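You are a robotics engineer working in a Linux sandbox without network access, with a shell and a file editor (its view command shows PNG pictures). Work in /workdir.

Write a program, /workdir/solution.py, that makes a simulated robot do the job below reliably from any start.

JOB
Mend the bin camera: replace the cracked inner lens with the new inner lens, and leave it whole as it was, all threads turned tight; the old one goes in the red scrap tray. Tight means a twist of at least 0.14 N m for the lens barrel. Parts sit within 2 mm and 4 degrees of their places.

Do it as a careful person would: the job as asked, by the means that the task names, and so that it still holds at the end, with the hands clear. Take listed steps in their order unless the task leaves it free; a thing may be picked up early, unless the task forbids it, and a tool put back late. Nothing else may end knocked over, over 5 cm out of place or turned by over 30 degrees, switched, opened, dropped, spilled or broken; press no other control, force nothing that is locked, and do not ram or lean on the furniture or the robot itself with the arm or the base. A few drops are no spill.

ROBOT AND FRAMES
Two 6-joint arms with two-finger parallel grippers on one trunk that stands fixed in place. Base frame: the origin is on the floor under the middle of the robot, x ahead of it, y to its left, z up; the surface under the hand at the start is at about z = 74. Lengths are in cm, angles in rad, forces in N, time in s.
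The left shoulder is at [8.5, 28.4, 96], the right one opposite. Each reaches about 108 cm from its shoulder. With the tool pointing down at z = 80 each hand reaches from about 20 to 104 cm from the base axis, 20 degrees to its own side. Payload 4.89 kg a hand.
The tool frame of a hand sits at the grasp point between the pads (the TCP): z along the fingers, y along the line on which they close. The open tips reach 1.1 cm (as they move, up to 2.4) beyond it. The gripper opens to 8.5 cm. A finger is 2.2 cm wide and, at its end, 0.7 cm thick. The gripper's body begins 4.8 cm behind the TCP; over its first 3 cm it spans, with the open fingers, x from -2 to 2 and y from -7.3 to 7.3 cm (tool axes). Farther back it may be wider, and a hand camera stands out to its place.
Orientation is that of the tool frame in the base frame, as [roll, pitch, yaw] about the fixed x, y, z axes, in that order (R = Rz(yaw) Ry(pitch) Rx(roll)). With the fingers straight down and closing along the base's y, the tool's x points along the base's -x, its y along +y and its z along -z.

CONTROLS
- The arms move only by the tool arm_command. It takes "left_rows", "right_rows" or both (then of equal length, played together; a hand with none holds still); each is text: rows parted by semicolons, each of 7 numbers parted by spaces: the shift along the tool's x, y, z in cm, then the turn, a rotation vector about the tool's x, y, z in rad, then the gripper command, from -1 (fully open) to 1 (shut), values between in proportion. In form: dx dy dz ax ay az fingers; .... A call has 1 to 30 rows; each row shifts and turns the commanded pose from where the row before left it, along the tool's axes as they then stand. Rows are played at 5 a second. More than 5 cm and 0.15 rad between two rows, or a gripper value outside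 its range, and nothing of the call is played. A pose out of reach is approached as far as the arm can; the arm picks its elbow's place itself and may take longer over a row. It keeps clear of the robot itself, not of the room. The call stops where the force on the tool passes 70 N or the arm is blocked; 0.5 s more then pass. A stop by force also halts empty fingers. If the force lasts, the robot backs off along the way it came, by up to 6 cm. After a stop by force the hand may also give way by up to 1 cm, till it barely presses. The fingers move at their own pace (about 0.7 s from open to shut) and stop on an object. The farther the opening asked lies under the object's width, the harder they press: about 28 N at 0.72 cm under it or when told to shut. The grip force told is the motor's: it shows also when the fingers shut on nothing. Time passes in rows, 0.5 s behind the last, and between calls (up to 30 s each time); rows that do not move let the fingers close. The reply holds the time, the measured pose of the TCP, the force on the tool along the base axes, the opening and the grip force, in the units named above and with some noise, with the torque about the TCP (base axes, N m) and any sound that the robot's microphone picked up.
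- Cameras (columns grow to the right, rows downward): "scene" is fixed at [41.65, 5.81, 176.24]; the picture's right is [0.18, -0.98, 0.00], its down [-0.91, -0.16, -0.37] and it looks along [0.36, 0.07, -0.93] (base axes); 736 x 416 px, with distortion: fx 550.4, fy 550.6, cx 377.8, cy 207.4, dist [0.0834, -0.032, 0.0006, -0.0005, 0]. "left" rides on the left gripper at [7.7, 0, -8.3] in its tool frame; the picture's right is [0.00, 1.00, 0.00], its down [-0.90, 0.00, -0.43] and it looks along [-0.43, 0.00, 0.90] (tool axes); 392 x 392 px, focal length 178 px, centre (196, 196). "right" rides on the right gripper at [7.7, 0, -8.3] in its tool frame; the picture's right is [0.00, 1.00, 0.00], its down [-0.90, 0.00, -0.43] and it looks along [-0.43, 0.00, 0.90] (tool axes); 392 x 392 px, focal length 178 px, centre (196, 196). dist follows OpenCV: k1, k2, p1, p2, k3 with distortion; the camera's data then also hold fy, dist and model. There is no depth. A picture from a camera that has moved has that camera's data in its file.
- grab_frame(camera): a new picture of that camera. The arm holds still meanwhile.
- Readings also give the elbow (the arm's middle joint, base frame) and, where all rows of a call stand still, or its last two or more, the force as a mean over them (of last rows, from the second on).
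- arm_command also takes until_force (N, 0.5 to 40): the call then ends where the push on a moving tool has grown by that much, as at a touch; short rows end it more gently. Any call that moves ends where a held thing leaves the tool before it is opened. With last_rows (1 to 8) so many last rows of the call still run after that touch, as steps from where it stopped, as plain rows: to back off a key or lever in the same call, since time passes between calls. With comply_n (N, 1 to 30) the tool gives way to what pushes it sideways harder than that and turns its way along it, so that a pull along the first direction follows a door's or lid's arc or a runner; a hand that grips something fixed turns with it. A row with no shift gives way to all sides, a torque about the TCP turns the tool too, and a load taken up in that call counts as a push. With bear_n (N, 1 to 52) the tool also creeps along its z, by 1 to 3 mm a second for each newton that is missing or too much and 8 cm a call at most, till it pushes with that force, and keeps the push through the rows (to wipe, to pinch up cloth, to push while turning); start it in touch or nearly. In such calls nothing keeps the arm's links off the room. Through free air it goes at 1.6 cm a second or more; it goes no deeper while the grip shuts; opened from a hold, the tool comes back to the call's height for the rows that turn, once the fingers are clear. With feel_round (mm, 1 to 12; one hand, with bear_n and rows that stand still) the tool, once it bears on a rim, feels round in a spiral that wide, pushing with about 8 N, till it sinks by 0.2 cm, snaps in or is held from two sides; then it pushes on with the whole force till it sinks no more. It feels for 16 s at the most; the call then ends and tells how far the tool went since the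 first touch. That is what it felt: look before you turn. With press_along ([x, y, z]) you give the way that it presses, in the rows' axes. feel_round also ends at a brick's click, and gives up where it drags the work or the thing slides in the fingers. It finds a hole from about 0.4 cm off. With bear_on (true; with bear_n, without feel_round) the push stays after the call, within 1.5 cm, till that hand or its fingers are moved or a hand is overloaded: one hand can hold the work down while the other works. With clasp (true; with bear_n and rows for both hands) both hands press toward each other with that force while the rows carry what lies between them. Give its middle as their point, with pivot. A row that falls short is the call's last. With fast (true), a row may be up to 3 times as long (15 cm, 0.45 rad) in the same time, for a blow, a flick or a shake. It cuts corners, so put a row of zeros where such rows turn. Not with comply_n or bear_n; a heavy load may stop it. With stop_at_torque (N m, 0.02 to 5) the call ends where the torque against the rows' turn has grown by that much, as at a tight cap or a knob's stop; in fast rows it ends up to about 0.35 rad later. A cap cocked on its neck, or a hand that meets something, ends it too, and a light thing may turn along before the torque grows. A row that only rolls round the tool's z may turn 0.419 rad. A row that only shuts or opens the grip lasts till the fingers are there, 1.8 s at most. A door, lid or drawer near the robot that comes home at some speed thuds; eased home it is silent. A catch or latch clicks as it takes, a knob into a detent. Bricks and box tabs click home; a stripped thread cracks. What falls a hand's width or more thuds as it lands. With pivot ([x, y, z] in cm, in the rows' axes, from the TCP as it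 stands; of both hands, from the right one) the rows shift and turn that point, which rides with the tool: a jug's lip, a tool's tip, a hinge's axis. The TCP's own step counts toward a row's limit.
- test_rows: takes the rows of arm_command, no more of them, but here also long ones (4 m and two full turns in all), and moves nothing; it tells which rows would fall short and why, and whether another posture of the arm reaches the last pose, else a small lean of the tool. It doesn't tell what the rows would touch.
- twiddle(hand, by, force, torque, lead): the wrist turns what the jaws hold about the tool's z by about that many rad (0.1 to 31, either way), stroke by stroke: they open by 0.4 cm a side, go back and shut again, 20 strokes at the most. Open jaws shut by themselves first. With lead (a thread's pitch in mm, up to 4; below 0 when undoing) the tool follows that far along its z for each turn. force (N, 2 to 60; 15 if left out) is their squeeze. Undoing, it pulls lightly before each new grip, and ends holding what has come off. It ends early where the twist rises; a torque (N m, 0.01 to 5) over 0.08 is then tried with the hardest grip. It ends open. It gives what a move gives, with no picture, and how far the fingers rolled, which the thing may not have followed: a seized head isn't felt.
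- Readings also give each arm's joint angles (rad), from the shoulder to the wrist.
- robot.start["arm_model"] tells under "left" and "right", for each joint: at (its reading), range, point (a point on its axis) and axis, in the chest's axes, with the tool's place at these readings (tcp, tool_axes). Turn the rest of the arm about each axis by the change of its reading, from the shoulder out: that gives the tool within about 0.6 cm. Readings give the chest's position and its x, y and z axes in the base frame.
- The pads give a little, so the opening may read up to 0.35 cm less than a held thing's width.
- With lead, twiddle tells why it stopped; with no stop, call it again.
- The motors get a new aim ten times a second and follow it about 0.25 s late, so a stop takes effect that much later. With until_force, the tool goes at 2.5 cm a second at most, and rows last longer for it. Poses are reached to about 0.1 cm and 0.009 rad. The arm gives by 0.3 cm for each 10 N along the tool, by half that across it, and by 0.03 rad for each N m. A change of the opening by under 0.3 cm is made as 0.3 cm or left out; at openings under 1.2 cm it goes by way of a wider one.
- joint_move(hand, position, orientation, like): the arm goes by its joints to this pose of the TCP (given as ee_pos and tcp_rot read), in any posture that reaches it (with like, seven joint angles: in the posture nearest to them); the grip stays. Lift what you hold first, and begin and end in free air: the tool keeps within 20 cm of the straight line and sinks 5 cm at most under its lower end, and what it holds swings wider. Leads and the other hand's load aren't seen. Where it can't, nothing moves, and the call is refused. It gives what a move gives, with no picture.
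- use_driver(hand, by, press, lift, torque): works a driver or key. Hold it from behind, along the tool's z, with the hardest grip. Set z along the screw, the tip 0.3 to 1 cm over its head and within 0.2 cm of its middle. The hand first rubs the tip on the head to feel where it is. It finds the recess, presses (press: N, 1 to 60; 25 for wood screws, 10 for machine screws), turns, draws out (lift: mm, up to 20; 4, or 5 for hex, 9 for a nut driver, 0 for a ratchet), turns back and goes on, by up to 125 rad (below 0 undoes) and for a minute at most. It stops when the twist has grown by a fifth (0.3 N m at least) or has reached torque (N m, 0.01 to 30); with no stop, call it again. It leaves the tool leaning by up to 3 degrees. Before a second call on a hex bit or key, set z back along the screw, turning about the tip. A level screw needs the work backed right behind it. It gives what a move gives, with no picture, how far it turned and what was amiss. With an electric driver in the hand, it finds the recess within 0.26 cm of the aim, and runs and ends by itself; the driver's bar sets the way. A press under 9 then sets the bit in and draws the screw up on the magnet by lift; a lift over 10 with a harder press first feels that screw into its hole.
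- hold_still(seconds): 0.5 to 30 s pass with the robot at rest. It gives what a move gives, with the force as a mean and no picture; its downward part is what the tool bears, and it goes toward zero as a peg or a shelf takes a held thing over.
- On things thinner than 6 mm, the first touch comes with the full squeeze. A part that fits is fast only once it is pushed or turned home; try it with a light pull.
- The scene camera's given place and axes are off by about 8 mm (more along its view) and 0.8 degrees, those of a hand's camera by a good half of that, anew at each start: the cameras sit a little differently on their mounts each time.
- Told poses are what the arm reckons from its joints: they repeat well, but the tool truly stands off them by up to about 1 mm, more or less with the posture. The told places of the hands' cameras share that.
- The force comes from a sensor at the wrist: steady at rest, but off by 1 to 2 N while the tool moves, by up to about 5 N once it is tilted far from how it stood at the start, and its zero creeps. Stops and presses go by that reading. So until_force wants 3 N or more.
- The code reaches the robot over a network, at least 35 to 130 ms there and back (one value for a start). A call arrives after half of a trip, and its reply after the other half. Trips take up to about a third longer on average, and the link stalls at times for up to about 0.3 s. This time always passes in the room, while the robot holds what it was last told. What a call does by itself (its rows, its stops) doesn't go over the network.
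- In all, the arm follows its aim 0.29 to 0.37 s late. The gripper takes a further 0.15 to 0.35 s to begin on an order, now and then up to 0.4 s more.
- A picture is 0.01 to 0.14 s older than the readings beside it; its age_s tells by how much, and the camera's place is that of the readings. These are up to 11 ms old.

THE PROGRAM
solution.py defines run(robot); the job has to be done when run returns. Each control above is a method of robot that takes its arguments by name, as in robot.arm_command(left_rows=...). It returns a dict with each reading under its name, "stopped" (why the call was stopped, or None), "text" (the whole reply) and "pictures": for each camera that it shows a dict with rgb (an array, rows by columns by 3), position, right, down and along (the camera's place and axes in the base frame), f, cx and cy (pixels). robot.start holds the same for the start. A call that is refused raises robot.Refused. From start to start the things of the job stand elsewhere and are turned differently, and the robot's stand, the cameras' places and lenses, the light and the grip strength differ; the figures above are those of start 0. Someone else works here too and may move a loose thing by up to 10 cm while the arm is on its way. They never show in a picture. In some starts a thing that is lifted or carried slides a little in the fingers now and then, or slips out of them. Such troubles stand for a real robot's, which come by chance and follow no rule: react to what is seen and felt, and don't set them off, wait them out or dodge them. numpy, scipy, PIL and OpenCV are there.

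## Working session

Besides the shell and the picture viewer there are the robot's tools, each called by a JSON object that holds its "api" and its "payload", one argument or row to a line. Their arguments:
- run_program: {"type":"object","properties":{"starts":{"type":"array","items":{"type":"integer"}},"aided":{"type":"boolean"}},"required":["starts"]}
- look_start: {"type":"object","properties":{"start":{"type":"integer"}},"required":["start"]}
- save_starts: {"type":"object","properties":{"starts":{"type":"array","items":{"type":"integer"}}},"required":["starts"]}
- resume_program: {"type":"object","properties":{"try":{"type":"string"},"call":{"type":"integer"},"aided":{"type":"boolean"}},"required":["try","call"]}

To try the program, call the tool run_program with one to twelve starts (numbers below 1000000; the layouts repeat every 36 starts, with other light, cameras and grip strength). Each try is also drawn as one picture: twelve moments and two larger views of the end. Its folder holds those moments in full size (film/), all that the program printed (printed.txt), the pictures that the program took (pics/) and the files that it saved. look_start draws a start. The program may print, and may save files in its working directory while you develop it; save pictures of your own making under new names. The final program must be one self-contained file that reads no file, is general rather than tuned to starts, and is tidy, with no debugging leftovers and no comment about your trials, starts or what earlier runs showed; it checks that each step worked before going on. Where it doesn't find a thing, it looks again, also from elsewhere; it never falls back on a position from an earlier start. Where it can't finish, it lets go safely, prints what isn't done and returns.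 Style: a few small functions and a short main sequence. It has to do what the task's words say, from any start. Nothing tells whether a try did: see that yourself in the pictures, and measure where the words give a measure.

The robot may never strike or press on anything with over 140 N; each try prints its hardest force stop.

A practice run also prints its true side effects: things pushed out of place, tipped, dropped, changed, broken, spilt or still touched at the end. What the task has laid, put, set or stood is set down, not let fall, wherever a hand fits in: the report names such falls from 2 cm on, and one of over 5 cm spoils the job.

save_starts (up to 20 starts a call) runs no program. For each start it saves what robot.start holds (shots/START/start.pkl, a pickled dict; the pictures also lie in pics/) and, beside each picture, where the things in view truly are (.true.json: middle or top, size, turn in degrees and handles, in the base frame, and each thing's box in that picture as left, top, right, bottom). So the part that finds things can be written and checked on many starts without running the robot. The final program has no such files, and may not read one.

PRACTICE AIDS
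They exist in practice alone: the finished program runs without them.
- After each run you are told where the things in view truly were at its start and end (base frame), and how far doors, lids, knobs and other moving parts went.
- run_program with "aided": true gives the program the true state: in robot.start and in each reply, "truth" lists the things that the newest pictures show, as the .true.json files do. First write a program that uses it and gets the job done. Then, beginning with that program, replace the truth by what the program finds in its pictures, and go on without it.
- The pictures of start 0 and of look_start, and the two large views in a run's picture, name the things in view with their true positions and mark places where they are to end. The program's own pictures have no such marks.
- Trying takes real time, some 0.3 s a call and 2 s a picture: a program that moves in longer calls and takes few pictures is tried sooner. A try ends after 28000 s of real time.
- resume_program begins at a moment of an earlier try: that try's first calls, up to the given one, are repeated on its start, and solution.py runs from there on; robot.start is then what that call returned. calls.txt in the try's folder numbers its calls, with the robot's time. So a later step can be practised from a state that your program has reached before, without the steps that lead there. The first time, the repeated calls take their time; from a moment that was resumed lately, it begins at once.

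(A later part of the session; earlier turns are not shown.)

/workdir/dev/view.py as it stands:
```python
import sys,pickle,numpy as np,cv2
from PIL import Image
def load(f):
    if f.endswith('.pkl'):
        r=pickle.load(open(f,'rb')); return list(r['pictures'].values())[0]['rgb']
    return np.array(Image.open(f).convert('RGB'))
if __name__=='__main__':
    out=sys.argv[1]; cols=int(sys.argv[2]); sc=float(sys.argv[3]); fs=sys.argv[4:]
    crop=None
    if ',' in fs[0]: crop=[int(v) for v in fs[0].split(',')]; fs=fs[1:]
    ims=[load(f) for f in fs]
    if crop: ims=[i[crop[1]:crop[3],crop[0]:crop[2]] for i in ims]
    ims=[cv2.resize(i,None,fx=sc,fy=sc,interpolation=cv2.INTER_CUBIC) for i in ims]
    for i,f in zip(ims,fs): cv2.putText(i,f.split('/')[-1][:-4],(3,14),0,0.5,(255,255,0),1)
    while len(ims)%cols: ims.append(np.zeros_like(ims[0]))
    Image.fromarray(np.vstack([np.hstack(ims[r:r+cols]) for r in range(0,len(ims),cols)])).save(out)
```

View /workdir/pics/v.png

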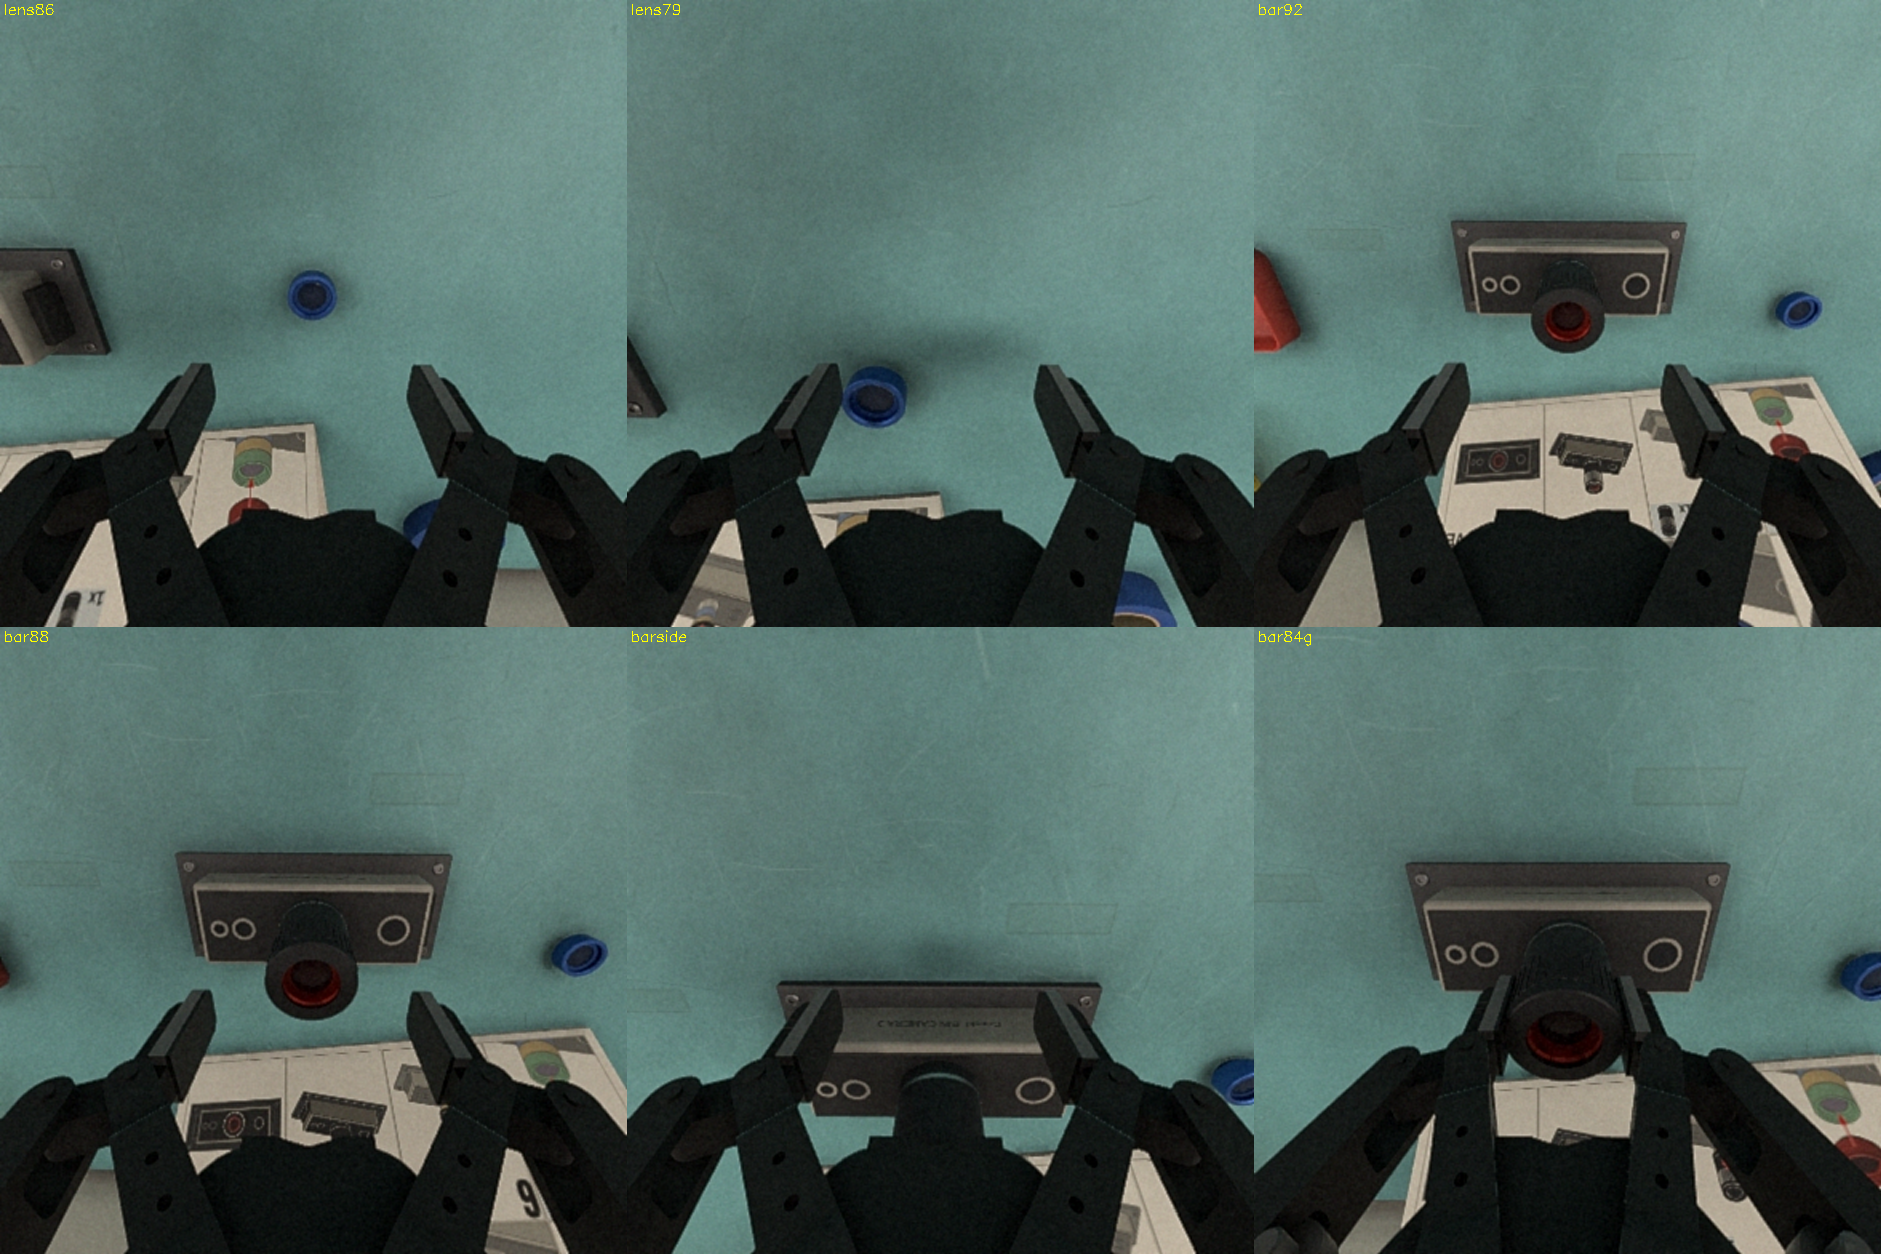

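```bash
cd /workdir && cat > dev/base.py <<'EOF'
import numpy as np, pickle, os
from scipy.spatial.transform import Rotation as Rot
def down(yaw=0.0):
    return Rot.from_euler('xyz',[np.pi,0,np.pi+yaw]).as_matrix()
class Arm:
    def __init__(s,robot,side,g=-1.0):
        s.r=robot; s.side=side; s.last=robot.start; s.g=g; s.sync()
    def sync(s): s.cp,s.cR=s.pos,s.rot
    @property
    def pos(s): return np.array(s.last[s.side+'_ee_pos'],float)
    @property
    def rot(s): return Rot.from_euler('xyz',s.last[s.side+'_tcp_rot']).as_matrix()
    def show(s,tag=''):
        L=s.last;k=s.side
        print('>',tag,'t',L['clock'],L[k+'_ee_pos'],L[k+'_tcp_rot'],'F',L[k+'_contact_force'],'M',L[k+'_moment'],'w',L[k+'_grip_width'],'ff',L[k+'_finger_force'],'stop',L['stopped'],s.extra())
    def extra(s):
        std=('clock','left_','right_','chest','left joints','right joints')
        return [l for l in s.last['text'].split('\n') if not l.startswith(std)]
    def rows(s,rows,**kw):
        txt=';'.join(' '.join(f'{v:.5f}' for v in r) for r in rows)
        s.last=s.r.arm_command(**{s.side+'_rows':txt},**kw)
        for r in rows:
            s.cp=s.cp+s.cR@np.array(r[:3]); s.cR=s.cR@Rot.from_rotvec(r[3:6]).as_matrix()
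        if s.last['stopped'] or 'bear_n' in kw or 'comply_n' in kw: s.sync()
        return s.last
    def move(s,p,R=None,step=4.0,g=None,tail=0,turn=0.14,**kw):
        if g is not None: s.g=g
        p0,R0=s.cp,s.cR
        R=R0 if R is None else R
        rv=Rot.from_matrix(R0.T@R).as_rotvec()
        n=int(max(1,np.ceil(np.linalg.norm(np.array(p)-p0)/step),np.ceil(np.linalg.norm(rv)/turn)))
        rows=[];Rc=R0
        for i in range(n):
            rows.append([*(Rc.T@(np.array(p)-p0)/n),*(rv/n),s.g]); Rc=Rc@Rot.from_rotvec(rv/n).as_matrix()
        rows+=[[0]*6+[s.g]]*tail
        for i in range(0,len(rows),30):
            s.rows(rows[i:i+30],**kw)
            if s.last['stopped']: break
        return s.last
    def grip(s,w,n=1):
        s.g=1-2*w/8.5
        return s.rows([[0]*6+[s.g]]*n)
    def shot(s,name,cam=None):
        r=s.r.grab_frame(camera=cam or s.side); r["state"]={k:v for k,v in s.last.items() if k!="pictures"}
        pickle.dump(r,open(f'{name}.pkl','wb')); return r
    def tw(s,**kw):
        s.last=s.r.twiddle(hand=s.side,**kw); s.sync(); s.g=1-2*s.last[s.side+'_grip_width']/8.5; s.show('twiddle %s'%kw)
def things(r):
    t=r['truth']
    if isinstance(t,dict): t=t.get('things',t)
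    return {x['name']:x for x in t}
def pt(r,skip=('leaflet','red scrap tray','scrap tray','masking tape')):
    for n,t in things(r).items():
        if n not in skip: print('     ',n,{k:v for k,v in t.items() if k!='name'})
EOF
cat > dev/e2.py <<'EOF'
def run(robot):
    T=things(robot.start)
    b=np.array(T['lens barrel']['centre'])
    A=Arm(robot,'left')
    A.move([b[0],b[1],92],down()); A.show()
    A.grip(6)
    A.move([b[0],b[1],84.5],down(),tail=2); A.show()
    A.grip(0,2); A.show('grip')
    for i in range(6):
        A.rows([[0,0,0,0,0,-0.03,1]]*3); A.show('turn')
    pt(A.shot('t0'))
    for i in range(8):
        A.tw(by=-3.14,lead=-1.5)
        pt(A.shot(f'tw{i}'))
        if A.last['left_grip_width']<4.8: break
EOF
cat dev/base.py dev/e2.py > solution.py
```

```text
(no output)
```

{"api": "run_program", "payload": {
  "starts": [0],
  "aided": true
}}

```text
start 0: the program ran to its end; ended at 213 s after 27 calls; force stops 0; side effects: none; picture: runs/006_start0/film.png
truly, at the start (base frame, cm): inner lens middle [76.2, 42.9, 74.9], turned 66.0 degrees; light filter middle [77.5, 15.0, 84.1], turned -90.0 degrees; lens barrel middle [77.5, 15.0, 82.0], turned -90.0 degrees; red scrap tray top [80.5, -20.0, 74.4], turned 90.0 degrees; leaflet middle [101.9, 23.3, 87.3], turned -83.0 degrees
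truly, at the end (base frame, cm): inner lens middle [76.2, 42.9, 74.9], turned 66.0 degrees; light filter middle [77.5, 15.0, 84.1], turned -90.0 degrees; lens barrel middle [77.5, 15.0, 82.4], turned -57.0 degrees; red scrap tray top [80.5, -20.0, 74.4], turned 90.0 degrees; leaflet middle [101.9, 23.3, 87.3], turned -83.0 degrees; scrap tray middle [80.5, -20.0, 75.5], turned -90.0 degrees
.6, 3.6, 1.7], 'yaw': -90.0, 'tilt': 0, 'foot_top_z': [83.2, 85.0]}
      lens barrel {'centre': [77.5, 15.0, 82.2], 'size': [4.6, 4.6, 6.7], 'yaw': -59.0, 'tilt': 0, 'foot_top_z': [78.9, 85.6]}
> twiddle {'by': -3.14, 'lead': -1.5} t 136.8 [77.5, 14.98, 84.93] [3.131, 0.019, -2.595] F [-0.2, 0.0, 0.6] M [0.0, -0.04, 0.01] w 6.81 ff 0.0 stop None ['fingers rolled: -3.142', 'strokes: 3']
      inner lens {'centre': [76.2, 42.9, 74.9], 'size': [3.6, 3.6, 1.7], 'yaw': 66.0, 'tilt': 0, 'foot_top_z': [74.0, 75.7]}
      light filter {'centre': [77.5, 15.0, 84.1], 'size': [3.6, 3.6, 1.7], 'yaw': -90.0, 'tilt': 0, 'foot_top_z': [83.2, 85.0]}
      lens barrel {'centre': [77.5, 15.0, 82.3], 'size': [4.6, 4.6, 6.7], 'yaw': 121.0, 'tilt': 0, 'foot_top_z': [78.9, 85.6]}
> twiddle {'by': -3.14, 'lead': -1.5} t 162.8 [77.47, 14.96, 84.98] [3.129, 0.016, -2.593] F [-0.3, 0.1, 0.6] M [-0.02, -0.06, 0.02] w 6.81 ff 0.0 stop None ['fingers rolled: -3.142', 'strokes: 3']
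      inner lens {'centre': [76.2, 42.9, 74.9], 'size': [3.6, 3.6, 1.7], 'yaw': 66.0, 'tilt': 0, 'foot_top_z': [74.0, 75.7]}
      light filter {'centre': [77.5, 15.0, 84.1], 'size': [3.6, 3.6, 1.7], 'yaw': -90.0, 'tilt': 0, 'foot_top_z': [83.2, 85.0]}
      lens barrel {'centre': [77.5, 15.0, 82.3], 'size': [4.6, 4.6, 6.7], 'yaw': -59.0, 'tilt': 0, 'foot_top_z': [79.0, 85.7]}
> twiddle {'by': -3.14, 'lead': -1.5} t 187.3 [77.5, 14.94, 85.08] [3.122, 0.019, -2.59] F [-0.3, -0.3, 0.2] M [0.05, -0.06, 0.01] w 6.84 ff 0.0 stop None ['fingers rolled: -3.142', 'strokes: 3']
      inner lens {'centre': [76.2, 42.9, 74.9], 'size': [3.6, 3.6, 1.7], 'yaw': 66.0, 'tilt': 0, 'foot_top_z': [74.0, 75.7]}
      light filter {'centre': [77.5, 15.0, 84.1], 'size': [3.6, 3.6, 1.7], 'yaw': -90.0, 'tilt': 0, 'foot_top_z': [83.2, 85.0]}
      lens barrel {'centre': [77.5, 15.0, 82.4], 'size': [4.6, 4.6, 6.7], 'yaw': 122.0, 'tilt': 0, 'foot_top_z': [79.0, 85.7]}
> twiddle {'by': -3.14, 'lead': -1.5} t 213.3 [77.5, 14.95, 85.19] [3.12, 0.016, -2.592] F [-1.1, 0.4, 0.2] M [-0.06, -0.17, 0.01] w 6.84 ff 0.0 stop None ['fingers rolled: -3.142', 'strokes: 3']
      inner lens {'centre': [76.2, 42.9, 74.9], 'size': [3.6, 3.6, 1.7], 'yaw': 66.0, 'tilt': 0, 'foot_top_z': [74.0, 75.7]}
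      light filter {'centre': [77.5, 15.0, 84.1], 'size': [3.6, 3.6, 1.7], 'yaw': -90.0, 'tilt': 0, 'foot_top_z': [83.2, 85.0]}
      lens barrel {'centre': [77.5, 15.0, 82.4], 'size': [4.6, 4.6, 6.7], 'yaw': -57.0, 'tilt': 0, 'foot_top_z': [79.1, 85.8]}
```

```bash
cd /workdir && grep -E "^>|barrel" runs/006_start0/printed.txt | cut -c1-230; cat runs/006_start0/calls.txt | tail -8
```

```text
>  t 2.4 [77.5, 14.94, 91.96] [3.14, 0.0, -3.142] F [-0.2, -0.1, 0.0] M [0.0, -0.03, 0.0] w 8.52 ff 0.1 stop None []
>  t 5.2 [77.54, 14.98, 84.48] [3.142, 0.0, -3.142] F [-0.4, -0.3, 0.3] M [0.04, -0.06, 0.01] w 6.03 ff 0.1 stop None []
> grip t 7.3 [77.54, 14.99, 84.49] [3.14, 0.0, -3.142] F [-0.5, 0.0, 0.2] M [0.01, -0.07, 0.01] w 4.59 ff 27.6 stop None []
> turn t 8.6 [77.54, 14.99, 84.49] [3.14, 0.0, -3.058] F [-0.2, 0.0, 0.5] M [0.0, -0.04, -0.23] w 4.59 ff 27.3 stop None []
> turn t 9.8 [77.54, 14.99, 84.49] [3.14, 0.0, -2.965] F [-0.3, 0.0, 0.4] M [0.05, -0.03, -0.2] w 4.59 ff 27.1 stop None []
> turn t 11.1 [77.54, 14.99, 84.49] [3.14, -0.002, -2.878] F [0.1, -0.1, 0.5] M [0.04, 0.0, -0.15] w 4.59 ff 27.5 stop None []
> turn t 12.4 [77.55, 15.0, 84.49] [3.138, -0.002, -2.786] F [-0.4, -0.3, 0.5] M [0.05, -0.07, -0.09] w 4.59 ff 27.7 stop None []
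> turn t 13.7 [77.55, 15.0, 84.49] [3.138, -0.002, -2.695] F [0.0, -0.2, -0.2] M [0.02, -0.02, -0.05] w 4.59 ff 26.9 stop None []
> turn t 14.9 [77.55, 15.0, 84.49] [3.14, -0.004, -2.601] F [-0.4, -0.3, -0.4] M [0.05, -0.07, -0.03] w 4.59 ff 27.8 stop None []
      lens barrel {'centre': [77.5, 15.0, 82.0], 'size': [4.6, 4.6, 6.7], 'yaw': -59.0, 'tilt': 0, 'foot_top_z': [78.7, 85.4]}
> twiddle {'by': -3.14, 'lead': -1.5} t 39.0 [77.42, 14.98, 84.59] [3.142, -0.002, -2.601] F [-0.5, -0.1, 0.2] M [0.0, -0.07, 0.01] w 6.81 ff 0.2 stop None ['fingers rolled: -3.142', 'strokes: 3']
      lens barrel {'centre': [77.5, 15.0, 82.1], 'size': [4.6, 4.6, 6.7], 'yaw': 121.0, 'tilt': 0, 'foot_top_z': [78.7, 85.4]}
> twiddle {'by': -3.14, 'lead': -1.5} t 63.7 [77.48, 15.0, 84.67] [-3.138, 0.0, -2.6] F [-0.3, 0.0, 0.0] M [0.0, -0.04, 0.01] w 6.81 ff 0.1 stop None ['fingers rolled: -3.142', 'strokes: 3']
      lens barrel {'centre': [77.5, 15.0, 82.1], 'size': [4.6, 4.6, 6.7], 'yaw': -59.0, 'tilt': 0, 'foot_top_z': [78.8, 85.5]}
> twiddle {'by': -3.14, 'lead': -1.5} t 88.0 [77.5, 15.0, 84.74] [-3.137, 0.005, -2.602] F [-0.7, -0.2, 0.0] M [0.04, -0.12, 0.01] w 6.81 ff 0.0 stop None ['fingers rolled: -3.142', 'strokes: 3']
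      lens barrel {'centre': [77.5, 15.0, 82.2], 'size': [4.6, 4.6, 6.7], 'yaw': 120.0, 'tilt': 0, 'foot_top_z': [78.8, 85.5]}
> twiddle {'by': -3.14, 'lead': -1.5} t 112.3 [77.49, 15.0, 84.82] [3.141, 0.012, -2.599] F [-0.6, -0.1, 0.2] M [0.02, -0.08, 0.01] w 6.81 ff 0.1 stop None ['fingers rolled: -3.142', 'strokes: 3']
      lens barrel {'centre': [77.5, 15.0, 82.2], 'size': [4.6, 4.6, 6.7], 'yaw': -59.0, 'tilt': 0, 'foot_top_z': [78.9, 85.6]}
> twiddle {'by': -3.14, 'lead': -1.5} t 136.8 [77.5, 14.98, 84.93] [3.131, 0.019, -2.595] F [-0.2, 0.0, 0.6] M [0.0, -0.04, 0.01] w 6.81 ff 0.0 stop None ['fingers rolled: -3.142', 'strokes: 3']
      lens barrel {'centre': [77.5, 15.0, 82.3], 'size': [4.6, 4.6, 6.7], 'yaw': 121.0, 'tilt': 0, 'foot_top_z': [78.9, 85.6]}
> twiddle {'by': -3.14, 'lead': -1.5} t 162.8 [77.47, 14.96, 84.98] [3.129, 0.016, -2.593] F [-0.3, 0.1, 0.6] M [-0.02, -0.06, 0.02] w 6.81 ff 0.0 stop None ['fingers rolled: -3.142', 'strokes: 3']
      lens barrel {'centre': [77.5, 15.0, 82.3], 'size': [4.6, 4.6, 6.7], 'yaw': -59.0, 'tilt': 0, 'foot_top_z': [79.0, 85.7]}
> twiddle {'by': -3.14, 'lead': -1.5} t 187.3 [77.5, 14.94, 85.08] [3.122, 0.019, -2.59] F [-0.3, -0.3, 0.2] M [0.05, -0.06, 0.01] w 6.84 ff 0.0 stop None ['fingers rolled: -3.142', 'strokes: 3']
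      lens barrel {'centre': [77.5, 15.0, 82.4], 'size': [4.6, 4.6, 6.7], 'yaw': 122.0, 'tilt': 0, 'foot_top_z': [79.0, 85.7]}
> twiddle {'by': -3.14, 'lead': -1.5} t 213.3 [77.5, 14.95, 85.19] [3.12, 0.016, -2.592] F [-1.1, 0.4, 0.2] M [-0.06, -0.17, 0.01] w 6.84 ff 0.0 stop None ['fingers rolled: -3.142', 'strokes: 3']
      lens barrel {'centre': [77.5, 15.0, 82.4], 'size': [4.6, 4.6, 6.7], 'yaw': -57.0, 'tilt': 0, 'foot_top_z': [79.1, 85.8]}
20 136.8 s twiddle
21 136.8 s grab_frame
22 162.8 s twiddle
23 162.8 s grab_frame
24 187.3 s twiddle
25 187.4 s grab_frame
26 213.3 s twiddle
27 213.4 s grab_frame
```

```bash
cd /workdir && cat > dev/e3.py <<'EOF'
def run(robot):
    A=Arm(robot,'left',g=-0.6)
    A.move([77.5,15,85.0],down(0.0),tail=2); A.show()
    for i in range(8):
        A.tw(by=-3.14,lead=-1.0)
        r=A.shot(f'tw{i}'); print(things(r)['lens barrel'])
        if A.last['left_grip_width']<4.8: break
    print(A.last['text'])
    A.grip(0,2)
    p=A.cp
    A.move(p+[0,0,1],step=0.2,until_force=5); A.show('lift')
    pt(A.shot('l1'))
    if A.last['stopped']: return
    A.move(p+[0,0,7.5],step=1,until_force=5); A.show('lift')
    pt(A.shot('l2'))
    A.move([62,15,p[2]+7.5],down()); A.show()
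    pt(A.shot('l3'))
    A.move([62,15,81],down()); A.show()
    A.move([62,15,78.5],down(),step=0.1,until_force=4); A.show('set')
    A.grip(6.5,2)
    pt(A.shot('l4'))
    A.move([62,15,92],down()); A.show()
    A.grip(8.5)
    A.move([77.5,15,92],down()); A.show()
    pt(A.shot('s1'))
    A.move([77.5,15,87],down()); A.show()
    pt(A.shot('s2'))
    A.move([77.5,15,84],down()); A.show()
    pt(A.shot('s3'))
EOF
cat dev/base.py dev/e3.py > solution.py
```

```text
(no output)
```

{"api": "resume_program", "payload": {
  "try": "runs/006_start0",
  "call": 26,
  "aided": true
}}

```text
start 0: the program ran to its end; ended at 380 s after 28 calls; force stops 0; side effects: none; picture: runs/007_start0/film.png
truly, at the start (base frame, cm): inner lens middle [76.2, 42.9, 74.9], turned 66.0 degrees; light filter middle [77.5, 15.0, 84.1], turned -90.0 degrees; lens barrel middle [77.5, 15.0, 82.0], turned -90.0 degrees; red scrap tray top [80.5, -20.0, 74.4], turned 90.0 degrees; leaflet middle [101.9, 23.3, 87.3], turned -83.0 degrees
truly, at the end (base frame, cm): inner lens middle [76.2, 42.9, 74.9], turned 66.0 degrees; iris ring middle [77.5, 15.0, 81.5], turned -90.0 degrees; outer lens middle [77.5, 15.0, 82.8], turned -90.0 degrees; light filter middle [77.5, 15.0, 84.1], turned -90.0 degrees; lens barrel middle [61.9, 15.0, 77.4], turned -15.0 degrees; cracked inner lens middle [77.5, 15.0, 80.2], turned -90.0 degrees; red scrap tray top [80.5, -20.0, 74.4], turned 90.0 degrees; leaflet middle [101.9, 23.3, 87.3], turned -83.0 degrees; scrap tray middle [80.5, -20.0, 75.5], turned -90.0 degrees
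], 'size': [3.6, 3.6, 1.7], 'yaw': 66.0, 'tilt': 0, 'foot_top_z': [74.0, 75.7]}
      iris ring {'centre': [77.5, 15.0, 81.5], 'size': [3.6, 3.6, 1.7], 'yaw': -90.0, 'tilt': 0, 'foot_top_z': [80.6, 82.4]}
      outer lens {'centre': [77.5, 15.0, 82.8], 'size': [3.6, 3.6, 1.7], 'yaw': -90.0, 'tilt': 0, 'foot_top_z': [81.9, 83.7]}
      light filter {'centre': [77.5, 15.0, 84.1], 'size': [3.6, 3.6, 1.7], 'yaw': -90.0, 'tilt': 0, 'foot_top_z': [83.2, 85.0]}
      lens barrel {'centre': [61.9, 15.0, 77.4], 'size': [4.6, 4.6, 6.7], 'yaw': -15.0, 'tilt': 0, 'foot_top_z': [74.0, 80.7]}
      cracked inner lens {'centre': [77.5, 15.0, 80.2], 'size': [3.6, 3.6, 1.7], 'yaw': -90.0, 'tilt': 0, 'foot_top_z': [79.3, 81.1]}
>  t 379.3 [77.54, 14.94, 87.04] [-3.142, 0.003, 3.139] F [-0.8, -0.7, 0.5] M [0.11, -0.12, 0.01] w 8.52 ff 0.1 stop None []
      inner lens {'centre': [76.2, 42.9, 74.9], 'size': [3.6, 3.6, 1.7], 'yaw': 66.0, 'tilt': 0, 'foot_top_z': [74.0, 75.7]}
      iris ring {'centre': [77.5, 15.0, 81.5], 'size': [3.6, 3.6, 1.7], 'yaw': -90.0, 'tilt': 0, 'foot_top_z': [80.6, 82.4]}
      outer lens {'centre': [77.5, 15.0, 82.8], 'size': [3.6, 3.6, 1.7], 'yaw': -90.0, 'tilt': 0, 'foot_top_z': [81.9, 83.7]}
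      light filter {'centre': [77.5, 15.0, 84.1], 'size': [3.6, 3.6, 1.7], 'yaw': -90.0, 'tilt': 0, 'foot_top_z': [83.2, 85.0]}
      lens barrel {'centre': [61.9, 15.0, 77.4], 'size': [4.6, 4.6, 6.7], 'yaw': -15.0, 'tilt': 0, 'foot_top_z': [74.0, 80.7]}
      cracked inner lens {'centre': [77.5, 15.0, 80.2], 'size': [3.6, 3.6, 1.7], 'yaw': -90.0, 'tilt': 0, 'foot_top_z': [79.3, 81.1]}
>  t 380.3 [77.54, 14.92, 84.05] [-3.142, 0.003, 3.139] F [-0.8, -0.4, 0.5] M [0.06, -0.13, 0.02] w 8.52 ff 0.1 stop None []
      inner lens {'centre': [76.2, 42.9, 74.9], 'size': [3.6, 3.6, 1.7], 'yaw': 66.0, 'tilt': 0, 'foot_top_z': [74.0, 75.7]}
      iris ring {'centre': [77.5, 15.0, 81.5], 'size': [3.6, 3.6, 1.7], 'yaw': -90.0, 'tilt': 0, 'foot_top_z': [80.6, 82.4]}
      outer lens {'centre': [77.5, 15.0, 82.8], 'size': [3.6, 3.6, 1.7], 'yaw': -90.0, 'tilt': 0, 'foot_top_z': [81.9, 83.7]}
      light filter {'centre': [77.5, 15.0, 84.1], 'size': [3.6, 3.6, 1.7], 'yaw': -90.0, 'tilt': 0, 'foot_top_z': [83.2, 85.0]}
      lens barrel {'centre': [61.9, 15.0, 77.4], 'size': [4.6, 4.6, 6.7], 'yaw': -15.0, 'tilt': 0, 'foot_top_z': [74.0, 80.7]}
      cracked inner lens {'centre': [77.5, 15.0, 80.2], 'size': [3.6, 3.6, 1.7], 'yaw': -90.0, 'tilt': 0, 'foot_top_z': [79.3, 81.1]}
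```

```bash
cd /workdir && grep -E "^>|barrel" runs/007_start0/printed.txt | cut -c1-260; cd runs/007_start0;  python3 ../../dev/view.py ../../pics/v.png 3 3 100,150,300,330 l1.pkl l2.pkl l4.pkl s1.pkl s2.pkl s3.pkl
```

```text
>  t 215.2 [77.54, 14.98, 85.02] [3.14, 0.0, -3.14] F [-0.8, -0.3, -0.3] M [0.05, -0.14, 0.02] w 6.84 ff 0.0 stop None []
> twiddle {'by': -3.14, 'lead': -1.0} t 264.6 [77.52, 14.99, 85.39] [3.138, -0.004, 3.112] F [-0.6, -0.5, -0.3] M [0.08, -0.1, 0.01] w 6.87 ff 0.1 stop it turns too hard, or the strokes slip, at about 0.95 N m ['fingers rolled: -2.478', 'strokes: 6', 'stopped:
{'name': 'lens barrel', 'centre': [77.5, 15.0, 82.4], 'size': [4.6, 4.6, 6.7], 'yaw': -55.0, 'tilt': 0, 'foot_top_z': [79.1, 85.8]}
> twiddle {'by': -3.14, 'lead': -1.0} t 314.6 [77.45, 15.0, 85.69] [-3.141, 0.005, -3.128] F [-0.4, -0.4, -0.1] M [0.07, -0.06, 0.01] w 6.81 ff 0.0 stop it turns too hard, or the strokes slip, at about 0.91 N m ['fingers rolled: -2.478', 'strokes: 6', 'stopped
{'name': 'lens barrel', 'centre': [77.5, 15.0, 82.4], 'size': [4.6, 4.6, 6.7], 'yaw': -55.0, 'tilt': 0, 'foot_top_z': [79.1, 85.8]}
> twiddle {'by': -3.14, 'lead': -1.0} t 349.8 [77.54, 14.97, 85.94] [3.136, 0.0, 3.122] F [-0.6, -0.1, 0.2] M [0.03, -0.1, 0.01] w 6.81 ff 0.1 stop None ['fingers rolled: -3.142', 'strokes: 4']
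{'name': 'lens barrel', 'centre': [77.5, 15.0, 82.4], 'size': [4.6, 4.6, 6.7], 'yaw': -16.0, 'tilt': 0, 'foot_top_z': [79.0, 85.8]}
> twiddle {'by': -3.14, 'lead': -1.0} t 359.1 [77.44, 14.97, 86.43] [-3.138, 0.007, -0.714] F [-0.2, 0.0, -0.6] M [0.01, -0.03, 0.01] w 4.44 ff 28.3 stop it has come off its thread and is still held ['fingers rolled: -2.443', 'strokes: 2', 'stopped: it has com
{'name': 'lens barrel', 'centre': [77.5, 15.0, 82.9], 'size': [4.6, 4.6, 6.7], 'yaw': 124.0, 'tilt': 1, 'foot_top_z': [79.5, 86.3]}
> lift t 361.9 [77.47, 14.97, 87.46] [-3.138, 0.007, -0.714] F [-0.2, -0.2, -0.6] M [0.04, -0.04, -0.01] w 4.44 ff 27.6 stop None []
      lens barrel {'centre': [77.5, 15.0, 83.9], 'size': [4.6, 4.6, 6.7], 'yaw': 124.0, 'tilt': 1, 'foot_top_z': [80.5, 87.3]}
> lift t 365.2 [77.45, 14.99, 93.98] [-3.138, 0.007, -0.714] F [-0.2, -0.6, -0.8] M [0.1, -0.03, -0.01] w 4.44 ff 27.1 stop None []
      lens barrel {'centre': [77.5, 15.0, 90.4], 'size': [4.6, 4.6, 6.7], 'yaw': 124.0, 'tilt': 1, 'foot_top_z': [87.0, 93.8]}
>  t 369.5 [61.95, 14.96, 93.98] [3.141, -0.002, -3.138] F [-0.2, -0.5, -0.6] M [0.08, -0.03, 0.01] w 4.44 ff 27.3 stop None []
      lens barrel {'centre': [61.9, 15.0, 90.4], 'size': [4.6, 4.6, 6.7], 'yaw': -15.0, 'tilt': 0, 'foot_top_z': [87.1, 93.8]}
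>  t 371.1 [61.99, 15.03, 81.05] [3.141, 0.0, -3.136] F [-0.1, -0.3, 0.2] M [0.04, -0.02, 0.03] w 4.44 ff 28.0 stop None []
> set t 372.6 [61.97, 15.01, 80.9] [3.14, -0.002, -3.136] F [-0.1, -0.3, 1.2] M [0.05, -0.05, 0.03] w 4.44 ff 27.9 stop stopped in row 5 (left hand): the force on the tool changed by as much as was asked; the commanded pose now lies on the row's line, as far a
      lens barrel {'centre': [61.9, 15.0, 77.4], 'size': [4.6, 4.6, 6.7], 'yaw': -15.0, 'tilt': 0, 'foot_top_z': [74.0, 80.7]}
>  t 375.4 [61.98, 15.05, 92.02] [-3.141, 0.005, 3.138] F [-0.7, -0.5, -0.8] M [0.07, -0.11, 0.0] w 6.48 ff 0.1 stop None []
>  t 378.2 [77.53, 14.93, 92.08] [-3.142, 0.002, 3.139] F [-0.4, -0.7, -0.6] M [0.09, -0.08, 0.01] w 8.52 ff 0.1 stop None []
      lens barrel {'centre': [61.9, 15.0, 77.4], 'size': [4.6, 4.6, 6.7], 'yaw': -15.0, 'tilt': 0, 'foot_top_z': [74.0, 80.7]}
>  t 379.3 [77.54, 14.94, 87.04] [-3.142, 0.003, 3.139] F [-0.8, -0.7, 0.5] M [0.11, -0.12, 0.01] w 8.52 ff 0.1 stop None []
      lens barrel {'centre': [61.9, 15.0, 77.4], 'size': [4.6, 4.6, 6.7], 'yaw': -15.0, 'tilt': 0, 'foot_top_z': [74.0, 80.7]}
>  t 380.3 [77.54, 14.92, 84.05] [-3.142, 0.003, 3.139] F [-0.8, -0.4, 0.5] M [0.06, -0.13, 0.02] w 8.52 ff 0.1 stop None []
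      lens barrel {'centre': [61.9, 15.0, 77.4], 'size': [4.6, 4.6, 6.7], 'yaw': -15.0, 'tilt': 0, 'foot_top_z': [74.0, 80.7]}
```

View /workdir/pics/v.png

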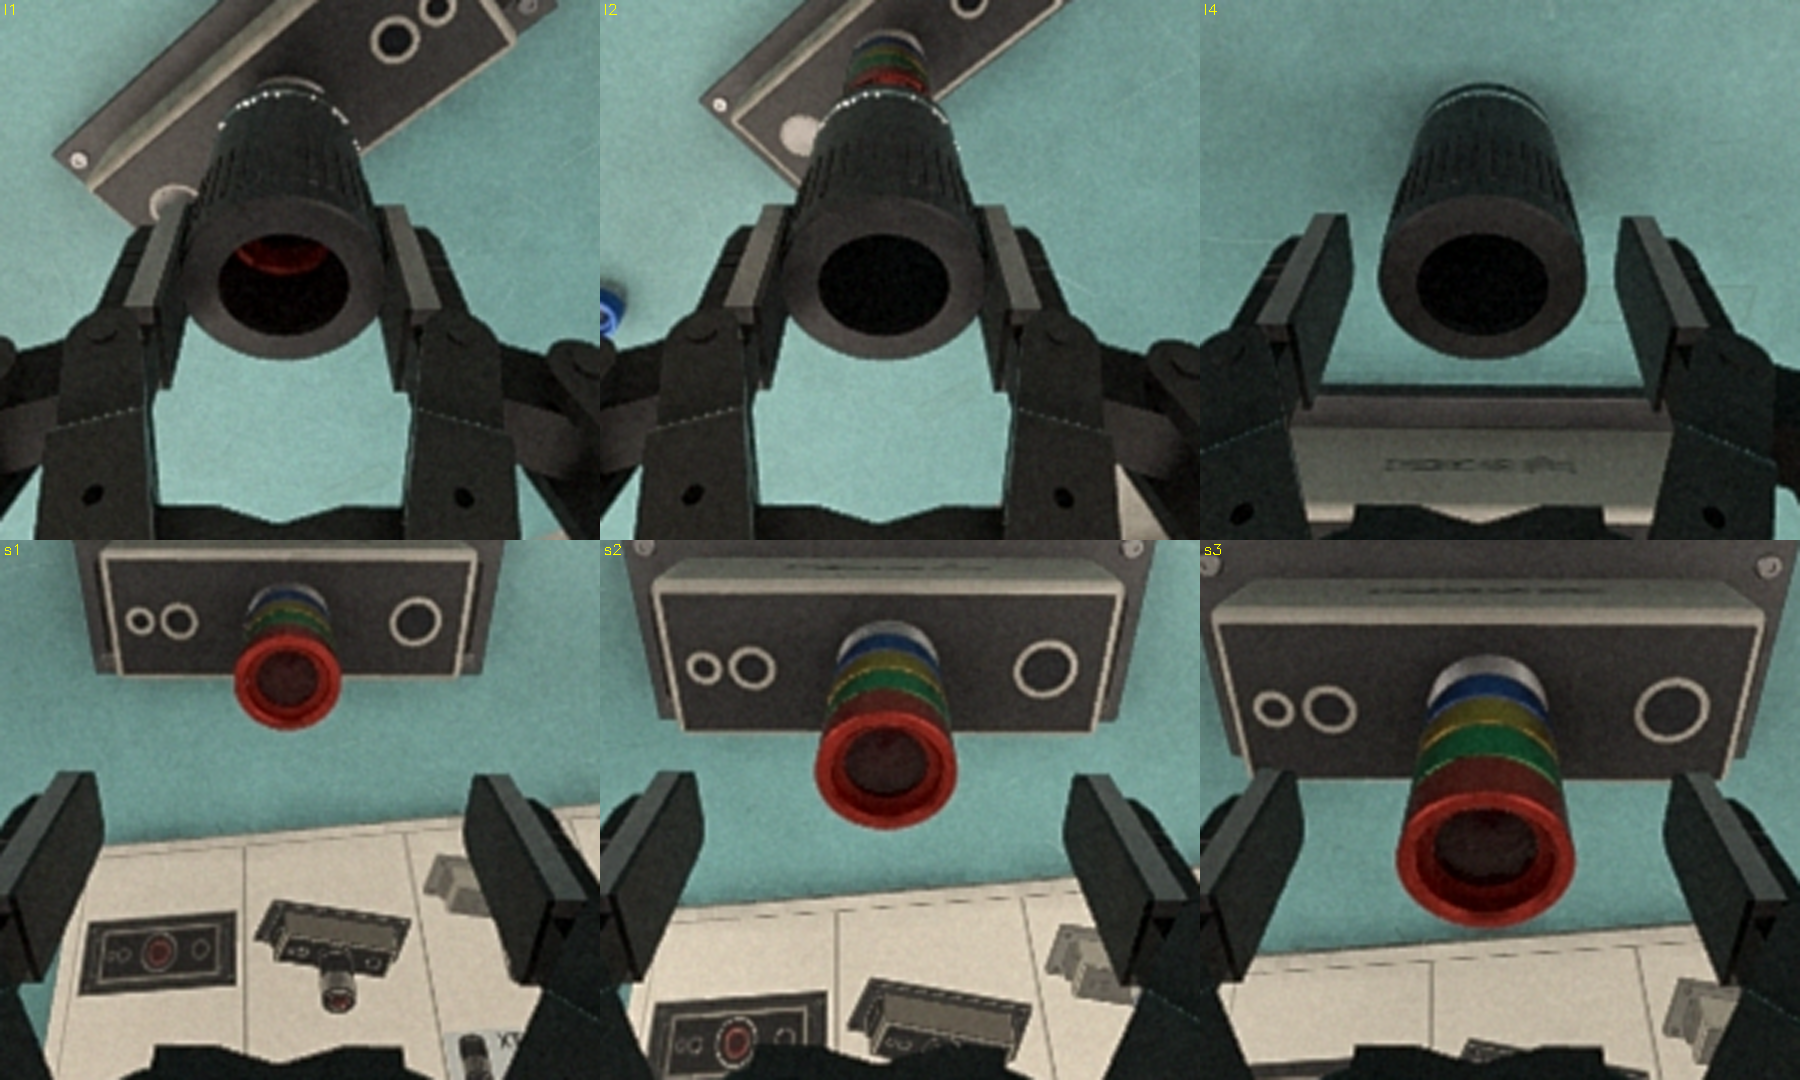

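```bash
cd /workdir && cat > dev/e4.py <<'EOF'
def run(robot):
    A=Arm(robot,'left',g=-0.6)
    A.move([77.5,15,84.9],down(-1.0),tail=2); A.show()
    A.grip(0,2); A.show('grip')
    for i in range(3):
        A.rows([[0,0,0,0,0,0.3,1]]*2); A.show('back')
    print(things(A.shot('a'))['lens barrel'])
    for i in range(24):
        A.rows([[0,0,-0.1/6.283*0.1,0,0,-0.1,1]],stop_at_torque=0.2); A.show('turn')
        if i%4==3 or A.last['stopped']: print(things(A.shot('a'))['lens barrel'])
        if A.last['stopped']: break
    for i in range(6):
        A.rows([[0,0,-0.05,0,0,0,1],[0,0,0,0,0,0,1],[0,0,0,0,0,0,1]]); A.show('pull')
        print(things(A.shot('a'))['lens barrel'])
EOF
cat dev/base.py dev/e4.py > solution.py
```

```text
(no output)
```

{"api": "resume_program", "payload": {
  "try": "runs/006_start0",
  "call": 26,
  "aided": true
}}

```text
start 0: the program ran to its end; ended at 252 s after 48 calls; force stops 0; side effects: cm barrel is still touched; picture: runs/008_start0/film.png
truly, at the start (base frame, cm): inner lens middle [76.2, 42.9, 74.9], turned 66.0 degrees; light filter middle [77.5, 15.0, 84.1], turned -90.0 degrees; lens barrel middle [77.5, 15.0, 82.0], turned -90.0 degrees; red scrap tray top [80.5, -20.0, 74.4], turned 90.0 degrees; leaflet middle [101.9, 23.3, 87.3], turned -83.0 degrees
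truly, at the end (base frame, cm): inner lens middle [76.2, 42.9, 74.9], turned 66.0 degrees; light filter middle [77.5, 15.0, 84.1], turned -90.0 degrees; lens barrel middle [77.5, 15.0, 82.7], turned -22.0 degrees; red scrap tray top [80.5, -20.0, 74.4], turned 90.0 degrees; leaflet middle [101.9, 23.3, 87.3], turned -83.0 degrees; scrap tray middle [80.5, -20.0, 75.5], turned -90.0 degrees
.59 ff 27.4 stop None []
> turn t 240.3 [77.53, 14.94, 85.01] [3.14, -0.002, 2.34] F [-0.6, -0.2, -0.1] M [0.03, -0.09, 0.02] w 4.59 ff 27.5 stop None []
{'name': 'lens barrel', 'centre': [77.5, 15.0, 82.4], 'size': [4.6, 4.6, 6.7], 'yaw': -45.0, 'tilt': 0, 'foot_top_z': [79.0, 85.8]}
> turn t 241.3 [77.53, 14.94, 85.01] [3.14, -0.002, 2.44] F [-0.7, 0.0, -0.1] M [0.0, -0.12, 0.01] w 4.59 ff 27.7 stop None []
> turn t 242.1 [77.53, 14.94, 85.01] [3.14, -0.002, 2.541] F [-0.5, 0.1, 0.5] M [-0.01, -0.09, 0.01] w 4.59 ff 27.4 stop None []
> turn t 243.0 [77.53, 14.94, 85.01] [3.14, -0.002, 2.644] F [-0.8, -0.1, -0.1] M [0.03, -0.12, 0.02] w 4.59 ff 27.1 stop None []
> turn t 243.9 [77.53, 14.94, 85.01] [3.14, -0.002, 2.743] F [-0.5, -0.1, -0.3] M [0.02, -0.09, 0.01] w 4.59 ff 27.7 stop None []
{'name': 'lens barrel', 'centre': [77.5, 15.0, 82.4], 'size': [4.6, 4.6, 6.7], 'yaw': -22.0, 'tilt': 0, 'foot_top_z': [79.0, 85.8]}
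> pull t 245.2 [77.53, 14.94, 85.01] [3.14, -0.002, 2.743] F [-0.2, -0.1, -0.2] M [0.0, -0.04, 0.03] w 4.59 ff 27.7 stop None []
{'name': 'lens barrel', 'centre': [77.5, 15.0, 82.4], 'size': [4.6, 4.6, 6.7], 'yaw': -22.0, 'tilt': 0, 'foot_top_z': [79.0, 85.8]}
> pull t 246.6 [77.51, 14.95, 85.08] [3.14, -0.002, 2.743] F [-0.3, 0.4, 0.1] M [-0.05, -0.06, 0.02] w 4.59 ff 27.3 stop None []
{'name': 'lens barrel', 'centre': [77.5, 15.0, 82.5], 'size': [4.6, 4.6, 6.7], 'yaw': -22.0, 'tilt': 0, 'foot_top_z': [79.1, 85.9]}
> pull t 247.9 [77.51, 14.95, 85.08] [3.14, -0.002, 2.743] F [-0.1, 0.1, -0.1] M [0.0, -0.03, 0.02] w 4.59 ff 27.6 stop None []
{'name': 'lens barrel', 'centre': [77.5, 15.0, 82.5], 'size': [4.6, 4.6, 6.7], 'yaw': -22.0, 'tilt': 0, 'foot_top_z': [79.1, 85.9]}
> pull t 249.3 [77.51, 14.94, 85.18] [3.14, -0.002, 2.743] F [-0.7, 0.3, 0.0] M [-0.04, -0.11, 0.01] w 4.59 ff 28.2 stop None []
{'name': 'lens barrel', 'centre': [77.5, 15.0, 82.6], 'size': [4.6, 4.6, 6.7], 'yaw': -22.0, 'tilt': 0, 'foot_top_z': [79.2, 85.9]}
> pull t 250.6 [77.51, 14.94, 85.17] [3.14, -0.002, 2.743] F [-0.5, 0.4, 0.1] M [-0.04, -0.09, 0.01] w 4.59 ff 28.0 stop None []
{'name': 'lens barrel', 'centre': [77.5, 15.0, 82.6], 'size': [4.6, 4.6, 6.7], 'yaw': -22.0, 'tilt': 0, 'foot_top_z': [79.2, 85.9]}
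> pull t 251.9 [77.52, 14.97, 85.26] [3.14, -0.002, 2.743] F [-0.4, 0.4, -0.8] M [-0.05, -0.06, 0.01] w 4.59 ff 27.3 stop None []
{'name': 'lens barrel', 'centre': [77.5, 15.0, 82.7], 'size': [4.6, 4.6, 6.7], 'yaw': -22.0, 'tilt': 0, 'foot_top_z': [79.3, 86.0]}
```

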